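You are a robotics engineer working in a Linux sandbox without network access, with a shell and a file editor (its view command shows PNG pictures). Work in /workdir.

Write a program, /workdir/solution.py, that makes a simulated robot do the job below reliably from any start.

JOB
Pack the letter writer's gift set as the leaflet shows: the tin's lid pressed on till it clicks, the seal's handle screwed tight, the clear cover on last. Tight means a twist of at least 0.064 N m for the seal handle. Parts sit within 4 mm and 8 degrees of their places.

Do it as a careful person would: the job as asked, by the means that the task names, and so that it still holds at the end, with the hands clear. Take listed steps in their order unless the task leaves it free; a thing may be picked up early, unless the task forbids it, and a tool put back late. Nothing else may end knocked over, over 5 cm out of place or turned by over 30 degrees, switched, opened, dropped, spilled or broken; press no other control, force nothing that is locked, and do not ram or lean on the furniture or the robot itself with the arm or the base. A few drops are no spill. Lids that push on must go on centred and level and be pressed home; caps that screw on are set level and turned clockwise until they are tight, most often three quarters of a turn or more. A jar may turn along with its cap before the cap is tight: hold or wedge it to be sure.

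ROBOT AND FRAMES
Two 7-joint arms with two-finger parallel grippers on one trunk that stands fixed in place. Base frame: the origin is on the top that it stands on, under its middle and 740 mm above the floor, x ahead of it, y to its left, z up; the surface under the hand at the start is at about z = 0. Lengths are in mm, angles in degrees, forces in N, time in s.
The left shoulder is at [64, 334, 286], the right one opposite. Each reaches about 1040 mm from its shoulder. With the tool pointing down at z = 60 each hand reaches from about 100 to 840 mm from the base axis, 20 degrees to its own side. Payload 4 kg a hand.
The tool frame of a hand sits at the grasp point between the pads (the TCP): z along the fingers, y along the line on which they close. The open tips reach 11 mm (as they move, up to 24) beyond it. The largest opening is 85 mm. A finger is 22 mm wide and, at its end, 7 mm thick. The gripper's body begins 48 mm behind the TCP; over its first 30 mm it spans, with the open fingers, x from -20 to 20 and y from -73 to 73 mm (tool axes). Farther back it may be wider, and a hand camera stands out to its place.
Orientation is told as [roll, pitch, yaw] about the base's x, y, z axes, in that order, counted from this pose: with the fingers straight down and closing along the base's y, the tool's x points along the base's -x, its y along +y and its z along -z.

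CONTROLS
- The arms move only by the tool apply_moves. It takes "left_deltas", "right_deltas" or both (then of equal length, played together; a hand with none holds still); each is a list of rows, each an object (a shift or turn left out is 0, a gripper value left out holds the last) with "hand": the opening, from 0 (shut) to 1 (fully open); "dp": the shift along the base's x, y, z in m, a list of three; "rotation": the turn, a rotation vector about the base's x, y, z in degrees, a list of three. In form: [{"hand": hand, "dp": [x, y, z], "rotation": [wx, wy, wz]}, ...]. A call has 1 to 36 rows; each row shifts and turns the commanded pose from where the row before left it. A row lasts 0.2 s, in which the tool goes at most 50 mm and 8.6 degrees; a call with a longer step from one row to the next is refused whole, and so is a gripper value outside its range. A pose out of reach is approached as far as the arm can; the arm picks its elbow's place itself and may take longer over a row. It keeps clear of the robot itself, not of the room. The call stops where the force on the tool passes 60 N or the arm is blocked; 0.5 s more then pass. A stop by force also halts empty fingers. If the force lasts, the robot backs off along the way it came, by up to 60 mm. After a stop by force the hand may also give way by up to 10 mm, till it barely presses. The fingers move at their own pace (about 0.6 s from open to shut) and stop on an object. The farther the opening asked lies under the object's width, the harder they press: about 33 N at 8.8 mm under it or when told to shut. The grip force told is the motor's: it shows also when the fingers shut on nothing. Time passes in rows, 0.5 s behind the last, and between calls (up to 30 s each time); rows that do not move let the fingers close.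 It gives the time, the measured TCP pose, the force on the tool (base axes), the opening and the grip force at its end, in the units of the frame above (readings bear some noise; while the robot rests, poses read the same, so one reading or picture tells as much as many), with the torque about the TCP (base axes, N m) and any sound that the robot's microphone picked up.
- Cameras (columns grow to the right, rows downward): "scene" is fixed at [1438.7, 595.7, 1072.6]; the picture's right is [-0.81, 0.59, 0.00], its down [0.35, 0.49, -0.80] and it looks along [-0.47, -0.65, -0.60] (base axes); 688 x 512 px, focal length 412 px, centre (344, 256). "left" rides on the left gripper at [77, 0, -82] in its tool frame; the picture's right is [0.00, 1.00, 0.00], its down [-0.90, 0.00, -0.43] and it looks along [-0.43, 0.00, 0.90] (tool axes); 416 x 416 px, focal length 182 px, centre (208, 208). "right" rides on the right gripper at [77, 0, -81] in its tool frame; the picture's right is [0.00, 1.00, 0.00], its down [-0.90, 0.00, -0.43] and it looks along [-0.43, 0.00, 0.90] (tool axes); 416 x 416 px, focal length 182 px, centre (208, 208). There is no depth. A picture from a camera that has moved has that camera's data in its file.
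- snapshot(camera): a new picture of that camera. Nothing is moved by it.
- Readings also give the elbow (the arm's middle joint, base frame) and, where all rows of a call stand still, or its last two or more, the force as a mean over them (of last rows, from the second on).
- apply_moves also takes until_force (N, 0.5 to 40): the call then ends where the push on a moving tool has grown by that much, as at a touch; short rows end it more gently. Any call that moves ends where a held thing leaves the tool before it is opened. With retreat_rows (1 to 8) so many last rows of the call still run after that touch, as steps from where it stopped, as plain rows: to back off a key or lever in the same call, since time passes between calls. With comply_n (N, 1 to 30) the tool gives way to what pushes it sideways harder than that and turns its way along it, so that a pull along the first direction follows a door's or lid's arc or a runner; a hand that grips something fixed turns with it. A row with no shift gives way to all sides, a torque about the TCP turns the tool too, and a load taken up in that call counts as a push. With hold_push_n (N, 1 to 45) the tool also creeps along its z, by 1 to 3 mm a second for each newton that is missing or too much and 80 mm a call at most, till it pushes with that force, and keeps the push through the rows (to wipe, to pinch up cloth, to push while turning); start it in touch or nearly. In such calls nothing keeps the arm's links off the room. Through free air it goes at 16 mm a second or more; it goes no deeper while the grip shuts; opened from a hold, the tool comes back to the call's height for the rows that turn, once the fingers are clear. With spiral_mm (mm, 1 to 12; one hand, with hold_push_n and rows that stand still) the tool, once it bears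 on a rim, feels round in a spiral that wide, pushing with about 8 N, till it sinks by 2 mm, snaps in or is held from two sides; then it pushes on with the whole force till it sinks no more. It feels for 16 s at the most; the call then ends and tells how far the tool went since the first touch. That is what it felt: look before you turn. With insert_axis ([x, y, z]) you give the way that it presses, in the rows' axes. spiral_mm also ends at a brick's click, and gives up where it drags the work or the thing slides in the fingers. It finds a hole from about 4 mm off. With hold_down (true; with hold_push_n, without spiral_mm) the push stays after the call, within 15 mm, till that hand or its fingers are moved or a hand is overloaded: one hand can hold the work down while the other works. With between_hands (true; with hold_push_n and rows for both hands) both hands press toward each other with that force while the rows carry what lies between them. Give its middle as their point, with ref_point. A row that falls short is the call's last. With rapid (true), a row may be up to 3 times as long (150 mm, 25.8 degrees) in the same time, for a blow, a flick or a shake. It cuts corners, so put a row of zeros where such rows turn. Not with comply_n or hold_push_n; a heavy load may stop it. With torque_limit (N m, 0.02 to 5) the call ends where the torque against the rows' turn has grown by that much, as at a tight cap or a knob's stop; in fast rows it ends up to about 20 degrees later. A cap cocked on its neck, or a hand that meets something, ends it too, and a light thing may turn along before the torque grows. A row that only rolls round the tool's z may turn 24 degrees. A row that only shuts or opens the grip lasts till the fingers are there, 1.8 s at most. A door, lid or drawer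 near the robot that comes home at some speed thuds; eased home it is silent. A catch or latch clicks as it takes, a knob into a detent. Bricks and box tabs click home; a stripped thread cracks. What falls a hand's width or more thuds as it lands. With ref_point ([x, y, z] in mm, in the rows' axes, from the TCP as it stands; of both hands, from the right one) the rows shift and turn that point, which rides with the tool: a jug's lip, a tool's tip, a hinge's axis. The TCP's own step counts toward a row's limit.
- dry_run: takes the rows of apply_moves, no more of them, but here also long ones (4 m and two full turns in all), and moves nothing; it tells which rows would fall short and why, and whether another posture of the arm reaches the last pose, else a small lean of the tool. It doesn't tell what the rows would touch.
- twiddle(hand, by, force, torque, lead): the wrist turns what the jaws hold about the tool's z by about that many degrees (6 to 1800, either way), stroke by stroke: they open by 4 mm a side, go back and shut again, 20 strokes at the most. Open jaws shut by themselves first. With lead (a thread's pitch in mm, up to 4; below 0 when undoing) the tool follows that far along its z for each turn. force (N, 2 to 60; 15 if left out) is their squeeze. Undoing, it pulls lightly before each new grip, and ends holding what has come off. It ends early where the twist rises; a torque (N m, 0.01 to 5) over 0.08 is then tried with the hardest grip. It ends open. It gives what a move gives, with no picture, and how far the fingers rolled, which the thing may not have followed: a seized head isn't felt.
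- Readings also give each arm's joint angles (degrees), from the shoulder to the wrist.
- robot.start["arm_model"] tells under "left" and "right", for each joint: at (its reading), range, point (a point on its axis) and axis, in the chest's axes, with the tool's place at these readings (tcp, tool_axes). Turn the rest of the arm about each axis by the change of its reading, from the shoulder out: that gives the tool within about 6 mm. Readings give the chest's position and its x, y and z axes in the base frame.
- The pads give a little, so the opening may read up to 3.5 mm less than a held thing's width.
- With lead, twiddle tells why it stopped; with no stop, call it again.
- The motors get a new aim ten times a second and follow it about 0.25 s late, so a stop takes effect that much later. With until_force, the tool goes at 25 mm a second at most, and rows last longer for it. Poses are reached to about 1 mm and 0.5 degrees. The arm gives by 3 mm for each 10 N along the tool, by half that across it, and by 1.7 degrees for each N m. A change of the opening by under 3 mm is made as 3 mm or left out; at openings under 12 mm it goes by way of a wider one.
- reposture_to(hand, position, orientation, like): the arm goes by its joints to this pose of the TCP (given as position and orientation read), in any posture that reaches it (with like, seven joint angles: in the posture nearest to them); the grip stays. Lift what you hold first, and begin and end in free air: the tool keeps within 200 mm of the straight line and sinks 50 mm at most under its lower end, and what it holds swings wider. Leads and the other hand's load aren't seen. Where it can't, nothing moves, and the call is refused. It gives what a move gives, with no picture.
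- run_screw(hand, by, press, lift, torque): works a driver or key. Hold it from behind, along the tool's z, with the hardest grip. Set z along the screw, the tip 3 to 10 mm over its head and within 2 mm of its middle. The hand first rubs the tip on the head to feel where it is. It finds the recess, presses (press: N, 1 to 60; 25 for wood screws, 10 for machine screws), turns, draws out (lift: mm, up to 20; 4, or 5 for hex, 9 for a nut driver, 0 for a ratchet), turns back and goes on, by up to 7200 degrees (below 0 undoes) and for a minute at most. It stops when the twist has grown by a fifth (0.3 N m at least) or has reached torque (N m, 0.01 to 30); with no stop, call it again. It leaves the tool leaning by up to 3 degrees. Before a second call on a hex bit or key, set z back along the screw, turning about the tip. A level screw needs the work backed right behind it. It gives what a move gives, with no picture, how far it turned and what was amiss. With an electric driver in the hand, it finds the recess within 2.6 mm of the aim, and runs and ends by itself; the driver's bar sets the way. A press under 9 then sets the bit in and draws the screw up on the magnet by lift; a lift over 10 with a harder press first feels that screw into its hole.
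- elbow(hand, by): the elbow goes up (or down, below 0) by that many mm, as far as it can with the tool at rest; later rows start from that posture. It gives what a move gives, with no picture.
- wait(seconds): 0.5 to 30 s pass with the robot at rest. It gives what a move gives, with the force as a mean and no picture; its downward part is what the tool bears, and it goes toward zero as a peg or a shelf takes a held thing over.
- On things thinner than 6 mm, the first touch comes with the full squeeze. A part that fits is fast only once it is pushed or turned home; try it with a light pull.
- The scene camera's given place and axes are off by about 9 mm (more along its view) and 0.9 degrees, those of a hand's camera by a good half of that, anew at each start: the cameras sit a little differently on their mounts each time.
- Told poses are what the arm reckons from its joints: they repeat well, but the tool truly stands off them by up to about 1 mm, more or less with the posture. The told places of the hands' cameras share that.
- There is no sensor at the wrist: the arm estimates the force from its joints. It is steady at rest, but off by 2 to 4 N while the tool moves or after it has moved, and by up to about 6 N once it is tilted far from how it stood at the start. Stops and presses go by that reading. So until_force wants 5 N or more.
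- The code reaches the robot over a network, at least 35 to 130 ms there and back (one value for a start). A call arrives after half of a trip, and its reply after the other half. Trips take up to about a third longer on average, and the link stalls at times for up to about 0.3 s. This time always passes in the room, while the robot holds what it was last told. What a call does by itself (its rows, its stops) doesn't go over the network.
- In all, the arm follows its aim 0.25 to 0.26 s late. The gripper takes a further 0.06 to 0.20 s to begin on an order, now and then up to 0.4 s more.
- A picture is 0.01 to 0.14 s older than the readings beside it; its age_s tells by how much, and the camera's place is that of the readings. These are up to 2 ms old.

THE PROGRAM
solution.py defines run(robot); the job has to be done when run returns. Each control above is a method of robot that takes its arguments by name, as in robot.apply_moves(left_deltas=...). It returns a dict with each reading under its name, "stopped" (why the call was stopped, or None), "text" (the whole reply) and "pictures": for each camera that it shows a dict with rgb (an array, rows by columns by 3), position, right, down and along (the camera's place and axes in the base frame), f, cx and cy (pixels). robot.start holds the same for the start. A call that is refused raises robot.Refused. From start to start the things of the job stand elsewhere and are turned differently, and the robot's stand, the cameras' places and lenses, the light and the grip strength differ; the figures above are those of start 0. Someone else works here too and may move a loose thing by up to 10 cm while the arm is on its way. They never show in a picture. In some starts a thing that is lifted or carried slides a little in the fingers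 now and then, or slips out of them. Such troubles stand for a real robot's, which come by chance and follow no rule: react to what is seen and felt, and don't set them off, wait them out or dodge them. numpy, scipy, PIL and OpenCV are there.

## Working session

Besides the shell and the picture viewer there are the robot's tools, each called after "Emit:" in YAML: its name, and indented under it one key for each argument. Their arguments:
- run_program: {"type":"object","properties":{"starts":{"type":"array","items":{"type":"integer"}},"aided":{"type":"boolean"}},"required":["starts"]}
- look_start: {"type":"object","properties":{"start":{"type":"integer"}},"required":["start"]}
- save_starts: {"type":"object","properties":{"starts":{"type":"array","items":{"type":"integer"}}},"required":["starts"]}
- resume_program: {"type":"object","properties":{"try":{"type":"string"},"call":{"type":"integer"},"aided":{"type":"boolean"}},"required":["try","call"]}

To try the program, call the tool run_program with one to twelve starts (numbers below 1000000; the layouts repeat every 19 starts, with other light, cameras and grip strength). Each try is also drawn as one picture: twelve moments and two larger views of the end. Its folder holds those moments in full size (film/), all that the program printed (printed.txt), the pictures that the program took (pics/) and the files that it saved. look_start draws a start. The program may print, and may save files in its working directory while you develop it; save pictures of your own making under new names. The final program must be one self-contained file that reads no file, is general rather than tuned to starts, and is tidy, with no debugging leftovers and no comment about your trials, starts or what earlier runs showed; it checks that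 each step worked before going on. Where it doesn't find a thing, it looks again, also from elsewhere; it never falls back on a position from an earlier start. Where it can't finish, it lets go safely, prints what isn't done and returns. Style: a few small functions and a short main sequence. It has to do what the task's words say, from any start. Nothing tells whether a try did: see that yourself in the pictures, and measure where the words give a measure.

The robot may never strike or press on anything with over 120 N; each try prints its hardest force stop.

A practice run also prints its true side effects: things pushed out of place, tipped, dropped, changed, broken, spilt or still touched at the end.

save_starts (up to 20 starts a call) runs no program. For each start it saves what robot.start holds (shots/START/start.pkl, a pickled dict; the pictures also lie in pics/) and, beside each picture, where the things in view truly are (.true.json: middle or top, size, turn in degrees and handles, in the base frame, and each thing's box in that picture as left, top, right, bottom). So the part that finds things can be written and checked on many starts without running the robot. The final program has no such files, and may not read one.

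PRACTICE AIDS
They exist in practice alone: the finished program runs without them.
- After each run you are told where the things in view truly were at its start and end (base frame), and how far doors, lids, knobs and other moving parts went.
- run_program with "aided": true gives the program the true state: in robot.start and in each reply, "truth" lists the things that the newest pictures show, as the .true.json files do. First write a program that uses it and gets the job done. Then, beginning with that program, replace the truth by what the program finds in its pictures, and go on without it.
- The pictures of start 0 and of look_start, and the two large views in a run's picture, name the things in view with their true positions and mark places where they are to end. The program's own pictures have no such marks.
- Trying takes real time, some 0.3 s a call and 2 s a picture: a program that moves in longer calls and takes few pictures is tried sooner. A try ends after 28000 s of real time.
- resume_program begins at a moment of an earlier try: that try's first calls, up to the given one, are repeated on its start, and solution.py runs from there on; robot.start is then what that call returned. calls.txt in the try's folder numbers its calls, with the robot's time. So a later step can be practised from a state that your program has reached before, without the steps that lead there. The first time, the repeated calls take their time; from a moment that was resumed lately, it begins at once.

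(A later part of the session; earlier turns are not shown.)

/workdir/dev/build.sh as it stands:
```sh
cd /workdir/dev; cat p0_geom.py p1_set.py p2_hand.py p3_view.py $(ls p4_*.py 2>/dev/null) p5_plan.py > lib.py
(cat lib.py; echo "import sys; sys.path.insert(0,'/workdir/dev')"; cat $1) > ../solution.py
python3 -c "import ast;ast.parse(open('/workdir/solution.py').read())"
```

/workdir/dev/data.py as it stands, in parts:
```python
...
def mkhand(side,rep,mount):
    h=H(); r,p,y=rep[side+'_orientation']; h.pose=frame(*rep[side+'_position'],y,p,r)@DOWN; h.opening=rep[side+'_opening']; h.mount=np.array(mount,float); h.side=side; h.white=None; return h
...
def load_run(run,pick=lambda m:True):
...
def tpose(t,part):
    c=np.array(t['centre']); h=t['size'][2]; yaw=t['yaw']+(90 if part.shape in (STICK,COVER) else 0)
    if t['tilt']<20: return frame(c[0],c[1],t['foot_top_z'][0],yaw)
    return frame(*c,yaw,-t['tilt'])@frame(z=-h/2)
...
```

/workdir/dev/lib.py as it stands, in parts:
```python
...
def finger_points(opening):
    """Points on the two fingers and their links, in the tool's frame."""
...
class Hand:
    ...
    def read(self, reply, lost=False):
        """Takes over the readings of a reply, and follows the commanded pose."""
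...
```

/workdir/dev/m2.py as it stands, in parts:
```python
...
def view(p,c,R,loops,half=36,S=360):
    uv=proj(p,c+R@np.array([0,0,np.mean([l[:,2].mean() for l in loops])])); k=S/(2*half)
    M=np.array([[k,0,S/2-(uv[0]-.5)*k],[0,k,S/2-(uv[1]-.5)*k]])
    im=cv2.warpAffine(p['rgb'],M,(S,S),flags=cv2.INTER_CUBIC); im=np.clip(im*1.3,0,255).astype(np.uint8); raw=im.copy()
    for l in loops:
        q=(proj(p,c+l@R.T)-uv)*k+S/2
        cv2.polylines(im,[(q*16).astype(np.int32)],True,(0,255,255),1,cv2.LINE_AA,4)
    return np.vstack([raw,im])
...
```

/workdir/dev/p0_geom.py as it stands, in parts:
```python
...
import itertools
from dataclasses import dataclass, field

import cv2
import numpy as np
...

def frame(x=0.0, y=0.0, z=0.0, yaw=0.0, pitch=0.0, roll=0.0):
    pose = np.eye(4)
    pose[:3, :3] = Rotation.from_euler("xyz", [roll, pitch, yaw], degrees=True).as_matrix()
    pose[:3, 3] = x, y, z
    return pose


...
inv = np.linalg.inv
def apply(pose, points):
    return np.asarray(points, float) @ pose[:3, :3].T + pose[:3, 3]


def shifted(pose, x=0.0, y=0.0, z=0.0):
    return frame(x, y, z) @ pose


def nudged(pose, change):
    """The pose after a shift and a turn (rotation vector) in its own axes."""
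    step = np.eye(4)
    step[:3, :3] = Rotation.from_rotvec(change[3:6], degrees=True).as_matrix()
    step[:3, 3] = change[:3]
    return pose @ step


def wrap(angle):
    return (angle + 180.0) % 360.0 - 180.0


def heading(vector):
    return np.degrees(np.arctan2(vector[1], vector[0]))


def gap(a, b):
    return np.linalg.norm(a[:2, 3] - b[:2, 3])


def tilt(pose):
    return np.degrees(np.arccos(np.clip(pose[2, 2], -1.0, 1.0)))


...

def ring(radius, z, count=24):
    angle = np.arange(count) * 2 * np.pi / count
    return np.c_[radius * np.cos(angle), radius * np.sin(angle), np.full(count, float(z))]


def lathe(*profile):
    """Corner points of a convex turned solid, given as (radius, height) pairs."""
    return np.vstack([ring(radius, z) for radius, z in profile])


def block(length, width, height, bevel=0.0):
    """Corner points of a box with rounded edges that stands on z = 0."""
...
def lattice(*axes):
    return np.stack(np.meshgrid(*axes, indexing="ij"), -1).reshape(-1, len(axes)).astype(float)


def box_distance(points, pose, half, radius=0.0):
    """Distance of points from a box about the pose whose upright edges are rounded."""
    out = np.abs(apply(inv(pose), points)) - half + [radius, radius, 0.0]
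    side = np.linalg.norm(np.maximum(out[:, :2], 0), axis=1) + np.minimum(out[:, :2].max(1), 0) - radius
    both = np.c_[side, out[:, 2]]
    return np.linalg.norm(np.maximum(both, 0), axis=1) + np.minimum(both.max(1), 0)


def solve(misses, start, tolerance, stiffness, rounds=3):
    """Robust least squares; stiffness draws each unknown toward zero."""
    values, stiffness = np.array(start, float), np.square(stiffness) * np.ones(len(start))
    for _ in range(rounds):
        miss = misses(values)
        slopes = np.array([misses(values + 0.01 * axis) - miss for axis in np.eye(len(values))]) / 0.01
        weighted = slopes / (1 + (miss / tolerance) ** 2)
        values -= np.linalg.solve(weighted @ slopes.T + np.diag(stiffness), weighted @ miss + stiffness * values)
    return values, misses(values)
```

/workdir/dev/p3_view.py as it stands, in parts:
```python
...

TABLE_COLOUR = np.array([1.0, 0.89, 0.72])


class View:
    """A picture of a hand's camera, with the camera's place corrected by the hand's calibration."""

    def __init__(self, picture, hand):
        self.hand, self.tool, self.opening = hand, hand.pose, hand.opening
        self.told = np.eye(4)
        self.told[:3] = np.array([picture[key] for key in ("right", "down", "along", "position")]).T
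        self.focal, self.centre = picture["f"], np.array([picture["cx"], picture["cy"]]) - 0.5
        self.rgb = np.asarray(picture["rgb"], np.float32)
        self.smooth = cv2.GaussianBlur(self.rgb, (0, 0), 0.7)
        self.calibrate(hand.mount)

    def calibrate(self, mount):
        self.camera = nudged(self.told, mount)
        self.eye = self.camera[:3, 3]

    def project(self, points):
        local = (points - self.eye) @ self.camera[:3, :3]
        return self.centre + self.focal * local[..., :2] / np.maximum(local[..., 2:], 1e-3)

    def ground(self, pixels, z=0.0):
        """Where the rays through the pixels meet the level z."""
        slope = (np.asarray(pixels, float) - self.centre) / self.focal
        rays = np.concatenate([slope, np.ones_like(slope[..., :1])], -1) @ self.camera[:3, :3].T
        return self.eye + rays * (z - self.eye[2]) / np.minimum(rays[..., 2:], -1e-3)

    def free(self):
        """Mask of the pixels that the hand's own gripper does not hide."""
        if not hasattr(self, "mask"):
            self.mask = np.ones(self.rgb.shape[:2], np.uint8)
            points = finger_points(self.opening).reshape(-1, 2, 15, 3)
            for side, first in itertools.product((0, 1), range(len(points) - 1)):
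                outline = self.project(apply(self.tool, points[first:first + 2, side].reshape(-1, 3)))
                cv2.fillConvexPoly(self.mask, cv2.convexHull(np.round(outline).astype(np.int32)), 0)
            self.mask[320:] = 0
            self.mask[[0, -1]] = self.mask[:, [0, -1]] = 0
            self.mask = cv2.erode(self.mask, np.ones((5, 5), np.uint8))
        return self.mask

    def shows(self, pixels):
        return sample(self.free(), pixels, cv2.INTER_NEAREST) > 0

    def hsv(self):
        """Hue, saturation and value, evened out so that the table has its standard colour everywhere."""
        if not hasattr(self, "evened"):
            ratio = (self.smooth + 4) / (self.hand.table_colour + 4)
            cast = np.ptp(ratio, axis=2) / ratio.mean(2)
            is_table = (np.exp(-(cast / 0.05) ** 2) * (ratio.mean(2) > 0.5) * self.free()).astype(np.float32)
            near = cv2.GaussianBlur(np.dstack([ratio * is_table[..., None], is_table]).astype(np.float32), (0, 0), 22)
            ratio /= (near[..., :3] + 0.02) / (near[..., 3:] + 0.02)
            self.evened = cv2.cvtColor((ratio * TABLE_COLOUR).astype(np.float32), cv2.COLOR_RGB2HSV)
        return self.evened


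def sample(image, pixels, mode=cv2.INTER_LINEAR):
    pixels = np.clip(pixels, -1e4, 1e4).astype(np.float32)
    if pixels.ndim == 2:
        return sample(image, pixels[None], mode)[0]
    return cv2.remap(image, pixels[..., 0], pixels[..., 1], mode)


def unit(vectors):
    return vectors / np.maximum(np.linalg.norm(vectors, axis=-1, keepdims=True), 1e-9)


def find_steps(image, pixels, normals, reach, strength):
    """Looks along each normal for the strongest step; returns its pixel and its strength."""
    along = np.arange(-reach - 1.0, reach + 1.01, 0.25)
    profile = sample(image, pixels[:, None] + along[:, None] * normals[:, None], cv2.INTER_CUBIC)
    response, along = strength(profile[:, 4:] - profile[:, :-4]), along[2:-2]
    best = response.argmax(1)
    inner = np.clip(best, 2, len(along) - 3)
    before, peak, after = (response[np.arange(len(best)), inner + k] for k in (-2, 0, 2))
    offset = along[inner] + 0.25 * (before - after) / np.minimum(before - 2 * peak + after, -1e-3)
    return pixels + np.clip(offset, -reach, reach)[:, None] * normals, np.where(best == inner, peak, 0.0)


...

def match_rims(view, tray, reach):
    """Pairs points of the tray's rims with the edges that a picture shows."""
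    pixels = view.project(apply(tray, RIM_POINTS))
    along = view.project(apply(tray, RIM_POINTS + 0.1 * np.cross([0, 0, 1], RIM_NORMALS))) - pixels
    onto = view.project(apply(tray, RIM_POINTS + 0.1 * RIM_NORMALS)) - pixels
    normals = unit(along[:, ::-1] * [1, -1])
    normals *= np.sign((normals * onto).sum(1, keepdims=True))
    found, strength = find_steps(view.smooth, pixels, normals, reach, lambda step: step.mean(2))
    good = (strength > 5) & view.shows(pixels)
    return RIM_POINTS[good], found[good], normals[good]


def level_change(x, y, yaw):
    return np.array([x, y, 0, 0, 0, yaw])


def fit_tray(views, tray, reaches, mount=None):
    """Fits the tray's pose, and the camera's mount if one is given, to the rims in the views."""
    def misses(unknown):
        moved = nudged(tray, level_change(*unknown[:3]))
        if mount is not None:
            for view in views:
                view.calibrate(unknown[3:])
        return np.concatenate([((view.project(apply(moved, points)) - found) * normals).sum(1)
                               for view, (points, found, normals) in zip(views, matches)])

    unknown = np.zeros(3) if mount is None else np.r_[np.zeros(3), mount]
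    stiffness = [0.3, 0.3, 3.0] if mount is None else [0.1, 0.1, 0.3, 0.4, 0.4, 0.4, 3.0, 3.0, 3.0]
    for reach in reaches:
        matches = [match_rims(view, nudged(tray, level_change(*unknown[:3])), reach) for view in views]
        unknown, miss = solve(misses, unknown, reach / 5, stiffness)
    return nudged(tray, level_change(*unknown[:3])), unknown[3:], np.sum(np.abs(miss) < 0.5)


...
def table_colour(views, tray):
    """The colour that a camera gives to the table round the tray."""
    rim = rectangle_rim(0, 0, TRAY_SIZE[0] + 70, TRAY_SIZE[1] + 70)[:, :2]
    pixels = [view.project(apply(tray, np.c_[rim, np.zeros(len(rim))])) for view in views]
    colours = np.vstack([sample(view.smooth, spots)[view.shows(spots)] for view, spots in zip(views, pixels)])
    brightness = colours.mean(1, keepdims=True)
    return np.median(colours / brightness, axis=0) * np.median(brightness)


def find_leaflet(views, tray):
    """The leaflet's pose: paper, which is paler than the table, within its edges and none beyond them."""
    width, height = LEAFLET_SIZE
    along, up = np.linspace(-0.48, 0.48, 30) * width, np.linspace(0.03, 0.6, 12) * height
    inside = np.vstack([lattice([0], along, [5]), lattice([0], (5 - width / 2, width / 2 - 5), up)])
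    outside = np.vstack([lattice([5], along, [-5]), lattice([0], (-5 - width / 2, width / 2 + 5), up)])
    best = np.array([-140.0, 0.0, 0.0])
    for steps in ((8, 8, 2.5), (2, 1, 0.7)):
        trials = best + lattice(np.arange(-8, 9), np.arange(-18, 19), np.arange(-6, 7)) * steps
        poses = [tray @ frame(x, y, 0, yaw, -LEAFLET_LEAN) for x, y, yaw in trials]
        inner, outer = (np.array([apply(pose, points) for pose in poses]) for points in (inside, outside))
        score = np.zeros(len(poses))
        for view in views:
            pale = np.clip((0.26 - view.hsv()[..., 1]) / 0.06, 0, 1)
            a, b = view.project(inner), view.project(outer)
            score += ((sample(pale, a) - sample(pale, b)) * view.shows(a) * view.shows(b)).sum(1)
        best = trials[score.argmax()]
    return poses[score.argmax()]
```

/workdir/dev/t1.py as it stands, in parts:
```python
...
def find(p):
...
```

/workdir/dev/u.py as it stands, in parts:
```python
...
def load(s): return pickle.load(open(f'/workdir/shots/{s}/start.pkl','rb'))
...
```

```bash
cd /workdir/dev; mkdir -p old; cp p*.py mech.py old/; python3 - <<'E'
s=open('p0_geom.py').read()
a=s.index("def box_distance"); b=s.index("def solve")
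s=s[:a]+s[b:]
s=s.replace('''def ring(radius''','''def unit(vectors):
    return vectors / np.maximum(np.linalg.norm(vectors, axis=-1, keepdims=True), 1e-9)


def ring(radius''')
s=s.replace('''def frame(x=0.0, y=0.0, z=0.0, yaw=0.0, pitch=0.0, roll=0.0):''','''def frame(x=0.0, y=0.0, z=0.0, yaw=0.0, pitch=0.0, roll=0.0):''')
open('p0_geom.py','w').write(s)
E
cat > p1_set.py <<'E'


# ---------------------------------------------------------------- the gift set

TRAY_SIZE, TRAY_TOP, POCKET_FLOOR = (150.0, 230.0), 20.0, 12.0
BOTTLE_POCKETS = [(-45.0, -88.0 + 42.0 * i) for i in range(4)]
STICK_POCKETS = [(30.0, -98.0 + 29.0 * i) for i in range(4)]
TIN_POCKET, DIE_POCKET, POST = (-45.0, 86.0), (30.0, 28.0), (35.0, 84.0)
LEAFLET_SIZE, LEAFLET_LEAN = (420.0, 297.0), 27.5

# Ranges of hue, saturation and value in a picture that is evened out to TABLE_COLOUR.
TABLE_COLOUR = np.array([1.0, 0.89, 0.72])
COLOURS = {
    "table": (29, 43, 0.235, 0.37, 0.4, 1.35),
    "red": (345, 371, 0.36, 1, 0, 9),
    "pink": (340, 376, 0.17, 0.45, 0.7, 9),
    "orange": (14, 28, 0.5, 1, 1.0, 9),
    "brown": (13, 29, 0.34, 1, 0, 1.0),
    "gold": (35, 50, 0.43, 1, 0, 9),
    "glint": (44, 66, 0.1, 1, 1.3, 9),
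    "green": (62, 146, 0.12, 1, 0, 1.3),
    "teal": (146, 200, 0.15, 1, 0, 9),
    "blue": (205, 256, 0.1, 1, 0, 9),
    "purple": (257, 320, 0.12, 1, 0, 9),
    "black": (0, 360, 0, 0.24, 0, 0.68),
    "steel": (0, 360, 0, 0.22, 0.5, 9),
    "white": (20, 66, 0, 0.23, 1.1, 9),
}


@dataclass(eq=False)
class Shape:
    solids: list        # convex pieces as corner points; the part stands on z = 0
    size: tuple         # length, width, height
    turns: int          # how often it looks the same in a full turn; 0 if it is round
    widths: tuple       # between the fingers, across y and across x; one value for a round grip
    pinch: float        # height of the fingertips over its foot
    entry: float        # how far over its place it first meets the pocket, post or partner
    waist: float = 0.0  # where on its axis it is taken once it lies; 0 if it never lies
    hole: float = 0.0   # radius of its bore
    clear: tuple = ()   # pieces that no picture shows


STICK = Shape([block(70, 15, 15, 1.0)], (70, 15, 15), 2, (15, 70), 6.5, 8)
BOTTLE = Shape([block(30, 30, 30, 3.0), lathe((11, 30), (11, 45), (10, 46))], (30, 30, 46), 4, (30, 30), 15, 8, 19)
DIE = Shape([block(24, 24, 14, 0.5), lathe((3, 14), (3, 23))], (24, 24, 24), 4, (24, 24), 6.5, 8, 8)
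TIN = Shape([lathe((19, 0), (19, 22))], (38, 38, 22), 0, (38,), 10, 8, 12)
LID = Shape([lathe((20, 0), (20, 9), (19, 10))], (40, 40, 10), 0, (40,), 2, 5, 6)
HANDLE = Shape([lathe((9.5, 0), (9.5, 10)), lathe((7.5, 10), (7.5, 14)), lathe((7.5, 14), (12, 24), (12, 35), (6, 41))],
               (24, 24, 41), 0, (24,), 20, 5, 28.5)
ROLL = Shape([lathe((21, 0), (21, 15))], (42, 42, 15), 0, (42,), 3, 0, 8, hole=16.0)
COVER = Shape([block(158, 20, 1) + [0, 0, 67], lathe((13, 78), (13, 91))], (158, 238, 91), 2, (26,), 72, 64,
              clear=(block(158, 238, 68),))


@dataclass(eq=False)
class Part:
    name: str
    shape: Shape
    colours: tuple      # the first of them always shows
    place: tuple        # of its foot, in the tray's frame
    pose: np.ndarray = None
    packed: bool = False

    def solids(self, pose=None):
        return [apply(self.pose if pose is None else pose, solid) for solid in (*self.shape.solids, *self.shape.clear)]

    def middle(self, pose=None):
        return apply(self.pose if pose is None else pose, [0, 0, self.shape.size[2] / 2])


def gift_set():
    """The parts in the leaflet's order."""
    parts = [Part(f"{colour} wax stick", STICK, (colour,), (*pocket, POCKET_FLOOR))
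             for colour, pocket in zip(("red", "gold", "purple", "white"), STICK_POCKETS)]
    parts += [Part(f"{colours[0]} ink bottle", BOTTLE, colours, (*pocket, POCKET_FLOOR))
              for colours, pocket in zip((("blue",), ("green",), ("black",), ("orange", "brown")), BOTTLE_POCKETS)]
    parts += [Part("seal die", DIE, ("gold", "glint"), (*DIE_POCKET, POCKET_FLOOR)),
              Part("nib tin", TIN, ("steel", "gold", "glint"), (*TIN_POCKET, POCKET_FLOOR)),
              Part("seal handle", HANDLE, ("brown", "gold", "glint"), (*DIE_POCKET, 31.0)),
              Part("tin lid", LID, ("red",), (*TIN_POCKET, 29.0))]
    parts += [Part(f"{name} tape roll", ROLL, (colour,), (*POST, TRAY_TOP + 15.0 * i))
              for i, (name, colour) in enumerate((("teal", "teal"), ("pink", "pink"), ("yellow", "gold")))]
    return parts + [Part("clear cover", COVER, ("red", "pink", "gold", "glint"), (0.0, 0.0, 8.0))]


@dataclass
class Bench:
    """What is known about the table and the things on it."""
    hands: list
    parts: list = field(default_factory=gift_set)
    tray: np.ndarray = None
    leaflet: np.ndarray = None      # on its lower edge, z up along the sheet

    def loose(self):
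        return [part for part in self.parts if not part.packed]

    def missing(self):
        return [part for part in self.parts if part.pose is None]

    def place(self, part):
        return self.tray @ frame(*part.place)

    def move_tray(self, pose):
        for part in self.parts:
            if part.packed:
                part.pose = pose @ inv(self.tray) @ part.pose
        self.tray = pose

    def tray_solids(self):
        return [apply(self.tray, block(TRAY_SIZE[0] + 8, TRAY_SIZE[1] + 8, TRAY_TOP)),
                apply(self.tray @ frame(*POST), lathe((14, TRAY_TOP), (14, 62)))]

    def fixtures(self):
        """Convex solids round the leaflet, the camera mast and the arms' feet."""
        width, height = LEAFLET_SIZE
        solids = [lathe((52, 0), (52, 45)), lathe((20, 0), (20, 800)), block(186, 54, 92) - [17, 0, 0]]
        solids += [lathe((50, 0), (50, 340)) + [*hand.shoulder[:2], 0] for hand in self.hands]
        for up in np.arange(0, height, 5.0):
            front = apply(self.leaflet, lattice([2], (-width / 2 - 2, width / 2 + 2), [up]))
            back = front - (height + 10 - up) * np.sin(np.radians(LEAFLET_LEAN)) * unit(self.leaflet[:3, 0] * [1, 1, 0])
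            solids.append(np.vstack([front, back]) + [0, 0, 5])
        return solids
E
python3 - <<'E'
s=open('/workdir/dev/p3_view.py').read()
s=s.replace('''
TABLE_COLOUR = np.array([1.0, 0.89, 0.72])

''','')
s=s.replace('''def unit(vectors):
    return vectors / np.maximum(np.linalg.norm(vectors, axis=-1, keepdims=True), 1e-9)


''','')
a=s.index("class View"); b=s.index("def sample")
s=s[:a]+'''class View:
    """A picture of a hand's camera, with the camera's place corrected by the hand's calibration."""

    def __init__(self, picture, hand):
        self.hand, self.tool, self.opening = hand, hand.pose, hand.opening
        self.told = np.eye(4)
        self.told[:3] = np.array([picture[key] for key in ("right", "down", "along", "position")]).T
        self.focal, self.centre = picture["f"], np.array([picture["cx"], picture["cy"]]) - 0.5
        self.rgb = cv2.GaussianBlur(np.asarray(picture["rgb"], np.float32), (0, 0), 0.7)
        self.calibrate(hand.mount)

    def calibrate(self, mount):
        self.camera = nudged(self.told, mount)
        self.eye = self.camera[:3, 3]

    def project(self, points):
        local = (points - self.eye) @ self.camera[:3, :3]
        return self.centre + self.focal * local[..., :2] / np.maximum(local[..., 2:], 1.0)

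    def ground(self, pixels, z=0.0):
        """Where the rays through the pixels meet the level z."""
        slope = (np.asarray(pixels, float) - self.centre) / self.focal
        rays = np.concatenate([slope, np.ones_like(slope[..., :1])], -1) @ self.camera[:3, :3].T
        return self.eye + rays * (z - self.eye[2]) / np.minimum(rays[..., 2:], -1e-3)

    def mask(self, solids, grow=0):
        """The pixels that convex solids cover."""
        mask = np.zeros(self.rgb.shape[:2], np.uint8)
        for solid in solids:
            pixels = self.project(solid[(solid - self.eye) @ self.camera[:3, 2] > 15])
            if len(pixels) > 2:
                cv2.fillConvexPoly(mask, cv2.convexHull(np.round(pixels * 8).astype(np.int32)), 1, shift=3)
        return grown(mask, grow)

    @cached_property
    def free(self):
        """The pixels that the hand's own gripper does not hide."""
        points = apply(self.tool, finger_points(self.opening)).reshape(-1, 2, 15, 3)
        hidden = self.mask(points[first:first + 2, side].reshape(-1, 3)
                           for side in (0, 1) for first in range(len(points) - 1))
        hidden[320:] = hidden[0] = hidden[:, [0, -1]] = True
        return ~grown(hidden, 2)

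    @cached_property
    def hsv(self):
        """Hue, saturation and value, evened out so that the table has TABLE_COLOUR everywhere."""
        ratio = (self.rgb + 4) / (self.hand.table_colour + 4)
        cast = np.ptp(ratio, axis=2) / ratio.mean(2)
        is_table = (np.exp(-(cast / 0.05) ** 2) * (ratio.mean(2) > 0.5) * self.free)[..., None]
        near = cv2.GaussianBlur(np.dstack([ratio * is_table, is_table]).astype(np.float32), (0, 0), 22) + 0.02
        evened = ratio * near[..., 3:] / near[..., :3] * TABLE_COLOUR
        return cv2.cvtColor(evened.astype(np.float32), cv2.COLOR_RGB2HSV)

    def coloured(self, *names):
        hue, saturation, value = np.moveaxis(self.hsv, 2, 0)
        return np.any([((hue - h0) % 360 <= h1 - h0) & (s0 <= saturation) & (saturation <= s1) & (v0 <= value) & (value <= v1)
                       for h0, h1, s0, s1, v0, v1 in map(COLOURS.get, names)], axis=0)


def grown(mask, pixels):
    """The mask made wider, or narrower for a count below zero."""
    kernel = cv2.getStructuringElement(cv2.MORPH_ELLIPSE, (2 * abs(pixels) + 1,) * 2)
    return (cv2.dilate if pixels > 0 else cv2.erode)(mask.astype(np.uint8), kernel) > 0


'''+s[b:]
a=s.index("def sample"); b=s.index("def find_steps")
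s=s[:a]+'''def sample(image, pixels, mode=cv2.INTER_LINEAR):
    pixels = np.clip(pixels, -1e4, 1e4).astype(np.float32)
    if pixels.ndim == 2:
        return sample(image, pixels[None], mode)[0]
    return cv2.remap(image, pixels[..., 0], pixels[..., 1], mode)


def within(mask, pixels):
    return sample(mask.view(np.uint8), pixels, cv2.INTER_NEAREST) > 0


'''+s[b:]
s=s.replace("view.smooth","view.rgb").replace("view.hsv()","view.hsv").replace("view.shows(spots)","within(view.free, spots)").replace("view.shows(a) * view.shows(b)","within(view.free, a) * within(view.free, b)")
s=s.replace("def match_rims(view, tray, reach):","def match_rims(view, free, tray, reach):").replace("view.shows(pixels)","within(free, pixels)")
s=s.replace("def fit_tray(views, tray, reaches, mount=None):","def fit_tray(views, tray, reaches, mount=None, hiding=()):")
s=s.replace("    for reach in reaches:\n        matches = [match_rims(view, nudged(tray, level_change(*unknown[:3])), reach) for view in views]",
"    frees = [view.free & ~view.mask(hiding, 1) for view in views]\n    for reach in reaches:\n        moved = nudged(tray, level_change(*unknown[:3]))\n        matches = [match_rims(view, free, moved, reach) for view, free in zip(views, frees)]")
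open('/workdir/dev/p3_view.py','w').write(s)
s=open('/workdir/dev/p0_geom.py').read()
s=s.replace("from dataclasses import dataclass, field\n","from dataclasses import dataclass, field\nfrom functools import cached_property\n")
open('/workdir/dev/p0_geom.py','w').write(s)
E
cat > p4_parts.py <<'E'


# ---------------------------------------------------------------- the parts in pictures

WORK_AREA = (-340.0, -480.0), (290.0, 560.0)        # corners in the tray's frame
LIKE_ENOUGH = 0.62

# How stiffly a fit holds the shifts along and the turns about the base's axes.
RESTING = np.array([0.02, 0.02, 50, 50, 50, 0.02])
FALLEN = np.array([0.05, 0.05, 0.1, 0.06, 0.06, 0.02])
GRIPPED = np.array([50, 50, 0.05, 50, 50, 0.3])


class Sight:
    """What one view can tell about one part, leaving out the pixels that the given solids cover."""

    def __init__(self, view, part, hiding=()):
        self.view, self.part = view, part
        self.free = view.free & ~view.mask(hiding, 2)
        self.own, self.key = view.coloured(*part.colours), view.coloured(part.colours[0])
        self.evidence = np.where(self.own, 1.0, np.where(view.coloured("table"), 0.0, 0.45)).astype(np.float32)

    def silhouette(self, pose):
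        shape = self.part.shape
        mask = self.view.mask(apply(pose, solid) for solid in shape.solids)
        if shape.hole:
            facing = shape.size[2] * (apply(inv(pose), self.view.eye)[2] > 0)
            mask &= ~self.view.mask([apply(pose, ring(shape.hole, facing))])
        return mask

    def shown(self, pose):
        """The share of the part that would be in view."""
        return within(self.free, self.view.project(apply(pose, np.vstack(self.part.shape.solids)))).mean()

    def likeness(self, pose, spill=1.5):
        """Near 1 if the part's colours fill its silhouette and end at its outline."""
        mask = self.silhouette(pose)
        inside, around = grown(mask, -1) & self.free, grown(mask, 4) & ~grown(mask, 1) & self.free
        if inside.sum() < 12 or not around.any():
            return 0.0
        lack = max(0.12 - self.key[inside].mean(), 0.0)
        return self.evidence[inside].mean() - spill * self.own[around].mean() - 2 * lack

    def edges(self, pose, reach):
        """Pairs points of the part's outline with the steps that the picture shows near them."""
        points, normals = map(np.vstack, zip(*[outline(self.view, solid, pose) for solid in self.part.shape.solids]))
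        pixels = self.view.project(apply(pose, points))
        if reach > 1.5:
            found, strength = find_steps(cv2.blur(self.evidence, (3, 3)), pixels, normals, reach, lambda step: -50 * step)
        else:
            found, strength = find_steps(self.view.rgb, pixels, normals, reach, lambda step: np.linalg.norm(step, axis=2))
        good = (strength > 5) & within(self.free, pixels) & ~within(self.silhouette(pose), pixels + 2 * normals)
        return points[good], found[good], normals[good]

    def blobs(self):
        """The middle of each patch of the part's colours, with its area."""
        patches = grown(grown(self.own & self.free, 1), -1).astype(np.uint8)
        _, _, sizes, middles = cv2.connectedComponentsWithStats(patches)
        return [(middle, area) for middle, area in zip(middles[1:], sizes[1:, cv2.CC_STAT_AREA]) if area > 25]


def outline(view, solid, pose, count=64):
    """Points of a convex solid that lie on its outline, with their outward normals in the picture."""
    pixels = view.project(apply(pose, solid))
    order = cv2.convexHull(pixels.astype(np.float32), returnPoints=False)[:, 0]
    order = np.r_[order, order[0]]
    sides = np.diff(pixels[order], axis=0)
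    ends = np.r_[0, np.cumsum(np.linalg.norm(sides, axis=1))]
    along = np.arange(0.5, ends[-1], max(ends[-1] / count, 1.5))
    points = np.column_stack([np.interp(along, ends, column) for column in solid[order].T])
    return points, unit(sides[np.searchsorted(ends, along) - 1][:, ::-1] * [1, -1])


def fit_part(sights, pose, stiffness, reaches=(6, 3, 1.5, 1.2)):
    """The pose near the given one whose outline best matches the pictures."""
    pivot = frame(*sights[0].part.middle(pose))

    def changed(change):
        return nudged(pivot, change) @ inv(pivot) @ pose

    def misses(change):
        moved = changed(change)
        return np.concatenate([((sight.view.project(apply(moved, points)) - found) * normals).sum(1)
                               for sight, (points, found, normals) in zip(sights, matches)])

    change = np.zeros(6)
    for reach in reaches:
        matches = [sight.edges(changed(change), reach) for sight in sights]
        change, _ = solve(misses, change, reach / 3, stiffness, rounds=2)
    return changed(change)


def resting_poses(part, view, pixel, level, fallen):
    """Poses on a level that put the part's middle on the ray through a pixel."""
    shape = part.shape
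    attitudes = [frame(yaw=yaw) for yaw in range(0, 360 // shape.turns if shape.turns else 1, 10)]
    if shape.waist and (fallen or shape is HANDLE):
        attitudes += [frame(yaw=yaw, pitch=84 if shape is HANDLE else 90) for yaw in range(0, 360, 15)]
    for attitude in attitudes:
        attitude[2, 3] = level - np.vstack(part.solids(attitude))[:, 2].min()
        bulk = apply(attitude, np.mean([solid.mean(0) for solid in shape.solids], axis=0))
        yield shifted(attitude, *(view.ground(pixel, bulk[2]) - bulk))


def judge(sights, pose, stiffness):
    """Fits a pose to the sights that show it; gives (likeness, pose)."""
    sights = [sight for sight in sights if sight.shown(pose) > 0.7]
    if not sights:
        return 0.0, pose
    pose = fit_part(sights, pose, stiffness)
    return np.mean([sight.likeness(pose) for sight in sights]), pose


def candidates(bench, sights, fallen, on_tray):
    """Poses that explain patches of the part's colours, as (likeness, pose)."""
    part, finds = sights[0].part, []
    for sight in sights:
        for pixel, area in sight.blobs():
            spot = apply(inv(bench.tray), sight.view.ground(pixel, 15.0))[:2]
            over_tray = np.all(np.abs(spot) < np.add(TRAY_SIZE, 30) / 2)
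            if np.any(spot != np.clip(spot, *WORK_AREA)) or (on_tray and not over_tray):
                continue
            poses = [pose for level in ((12, 20, 28) if on_tray else (0,))
                     for pose in resting_poses(part, sight.view, pixel, level, fallen)]
            if any(gap(poses[0], pose) < 8 and likeness > 0.8 for likeness, pose in finds):
                continue
            if 0.25 < area / max(sight.silhouette(poses[0]).sum(), 1) < 4:
                best = sorted(poses, key=sight.likeness)[-3:]
                if sight.likeness(best[-1]) > 0.2:
                    finds += [judge(sights, pose, FALLEN if on_tray else RESTING) for pose in best]
    return finds


def hiding(bench, part, on_tray=False):
    """The solids whose pixels say nothing about a part."""
    others = [solid for other in bench.parts if other is not part and other.pose is not None for solid in other.solids()]
    return bench.fixtures() + bench.tray_solids()[on_tray:] + others


def find_parts(bench, parts, views, fallen=False, on_tray=False):
    """Gives each of the parts the best pose that no better candidate takes; the cover goes first, as it hides others."""
    for group in ([part for part in parts if part.shape is COVER], [part for part in parts if part.shape is not COVER]):
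        finds = [(likeness, part, pose) for part in group for likeness, pose in
                 candidates(bench, [Sight(view, part, hiding(bench, part, on_tray)) for view in views], fallen, on_tray)]
        for likeness, part, pose in sorted(finds, key=lambda find: -find[0]):
            taken = any(other.pose is not None and np.linalg.norm(other.middle() - part.middle(pose)) < 20
                        for other in group)
            if likeness > LIKE_ENOUGH and part.pose is None and not taken:
                part.pose = pose
E
cat > p5_plan.py <<'E'
E
sed -i 's/v.smooth/v.rgb/g' data.py; sed -i 's/h.side=side; h.white=None/h.side=side; h.shoulder=np.array([60,330 if side=="left" else -330,286.])/' data.py
cat >> data.py <<'E'
def mkbench(V):
    b=Bench([mkhand(s,u.load(0),np.zeros(6)) for s in ('left','right')]); b.tray=V[-1].tray; b.leaflet=find_leaflet([v for v in V if v.meta['tag']=='cal'],b.tray); return b
def err(part,t):
    T=tpose(t,part); d=part.middle()-np.array(t['centre']); sh=part.shape
    if t['tilt']>20 or tilt(part.pose)>20: a=np.degrees(np.arccos(np.clip(T[:3,2]@part.pose[:3,2],-1,1)))
    elif sh.turns: a=wrap((heading(part.pose[:,0])-heading(T[:,0]))*sh.turns)/sh.turns
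    else: a=0
    return np.r_[d,a]
E
sh build.sh mech.py; cat > t3.py <<'E'
from data import *
import time,sys,lib
for run in sys.argv[1:]:
    V=load_run(run,lambda m:m['tag'] in('cal','survey')); b=mkbench(V); t=time.time()
    S=[v for v in V if v.meta['tag']=='survey']
    find_parts(b,b.parts,S); print(run,'time',round(time.time()-t,1))
    for p in b.parts:
        if p.pose is None: print('  ',p.name,'MISSING'); continue
        L=[round(s.likeness(p.pose),2) for s in [Sight(v,p,hiding(b,p)) for v in S] if s.shown(p.pose)>.7]
        print('  ',p.name[:12],err(p,V[-1].meta['truth'][p.name]).round(1),*L)
E
python3 t3.py 008 009_start9
```

```text
008 time 4.8
   red wax stic [-0.1  0.4 -0.5  0.3] 0.98 0.97
   gold wax sti [-0.1  0.3 -0.5  0.2] 1.0 1.0 1.0
   purple wax s [ 0.6  0.2 -0.5 -0.3] 0.99 0.96
   white wax st [ 0.1 -0.  -0.5  0.3] 0.84 0.83 0.82
   blue ink bot [ 2.8  0.8 -0.  -5. ]
   green ink bo [-0.1  1.2  0.   4.5] 0.88 0.9 0.95
   black ink bo [ 0.   0.5  0.  -0.6] 0.81 0.75
   orange ink b [ 0.4  0.6 -0.  -0.3] 1.0 0.83
   seal die [0.4 0.6 0.  1.6] 1.0 0.93 1.0
   nib tin [-0.3  0.3 -0.   0. ] 0.38 0.74 0.76 0.79
   seal handle [ 1.  -0.6 -0.4  0.4] 0.94 0.97 0.93 0.85
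   tin lid [-0.3  0.9 -0.   0. ] 0.81 0.9 0.94
   teal tape ro [ 0.9 -0.7 -0.5  0. ] 0.97 0.89
   pink tape ro [ 1.3 -0.6 -0.5  0. ] 0.99 0.98
   yellow tape  [ 0.3 -0.7 -0.5  0. ] 0.95
   clear cover [ 7.  -2.4 -0.5 -0.1] 0.83 0.78
009_start9 time 5.9
   red wax stic [ 0.8  0.2 -0.5 -0. ] 1.0 0.97
   gold wax sti [ 0.5  0.5 -0.5  0.4] 1.0 1.0 1.0
   purple wax s [ 0.2  0.8 -0.5  0. ] 0.98 0.97 0.99
   white wax st [ 1.   0.4 -0.5  0.3] 0.88 0.98 0.84 0.7
   blue ink bot [ 1.1  0.5  0.  -0.7] 0.88 0.87
   green ink bo [0.6 0.2 0.  3.5] 0.94 0.82 0.86
   black ink bo [ 0.5  0.8 -0.  -1.8] 0.75 0.72 0.93
   orange ink b [-0.3 -0.1  0.  -1.5] 0.84 0.84 0.91
   seal die [ 0.4  0.   0.  -0.4] 1.0 1.0 0.93
   nib tin [ 0.3  0.1 -0.   0. ] 0.54 0.73 0.79 0.7
   seal handle [ 0.5  0.5 -0.4  0.6] 0.93 0.94 0.89 0.94
   tin lid [ 0.4  0.1 -0.   0. ] 0.91 0.67
   teal tape ro [ 0.7 -0.1 -0.5  0. ] 0.96 0.94 0.81
   pink tape ro [ 0.5  0.2 -0.5  0. ] 0.99 1.0 0.74
   yellow tape  [ 0.2 -0.2 -0.5  0. ] 0.98 1.0
   clear cover MISSING
```

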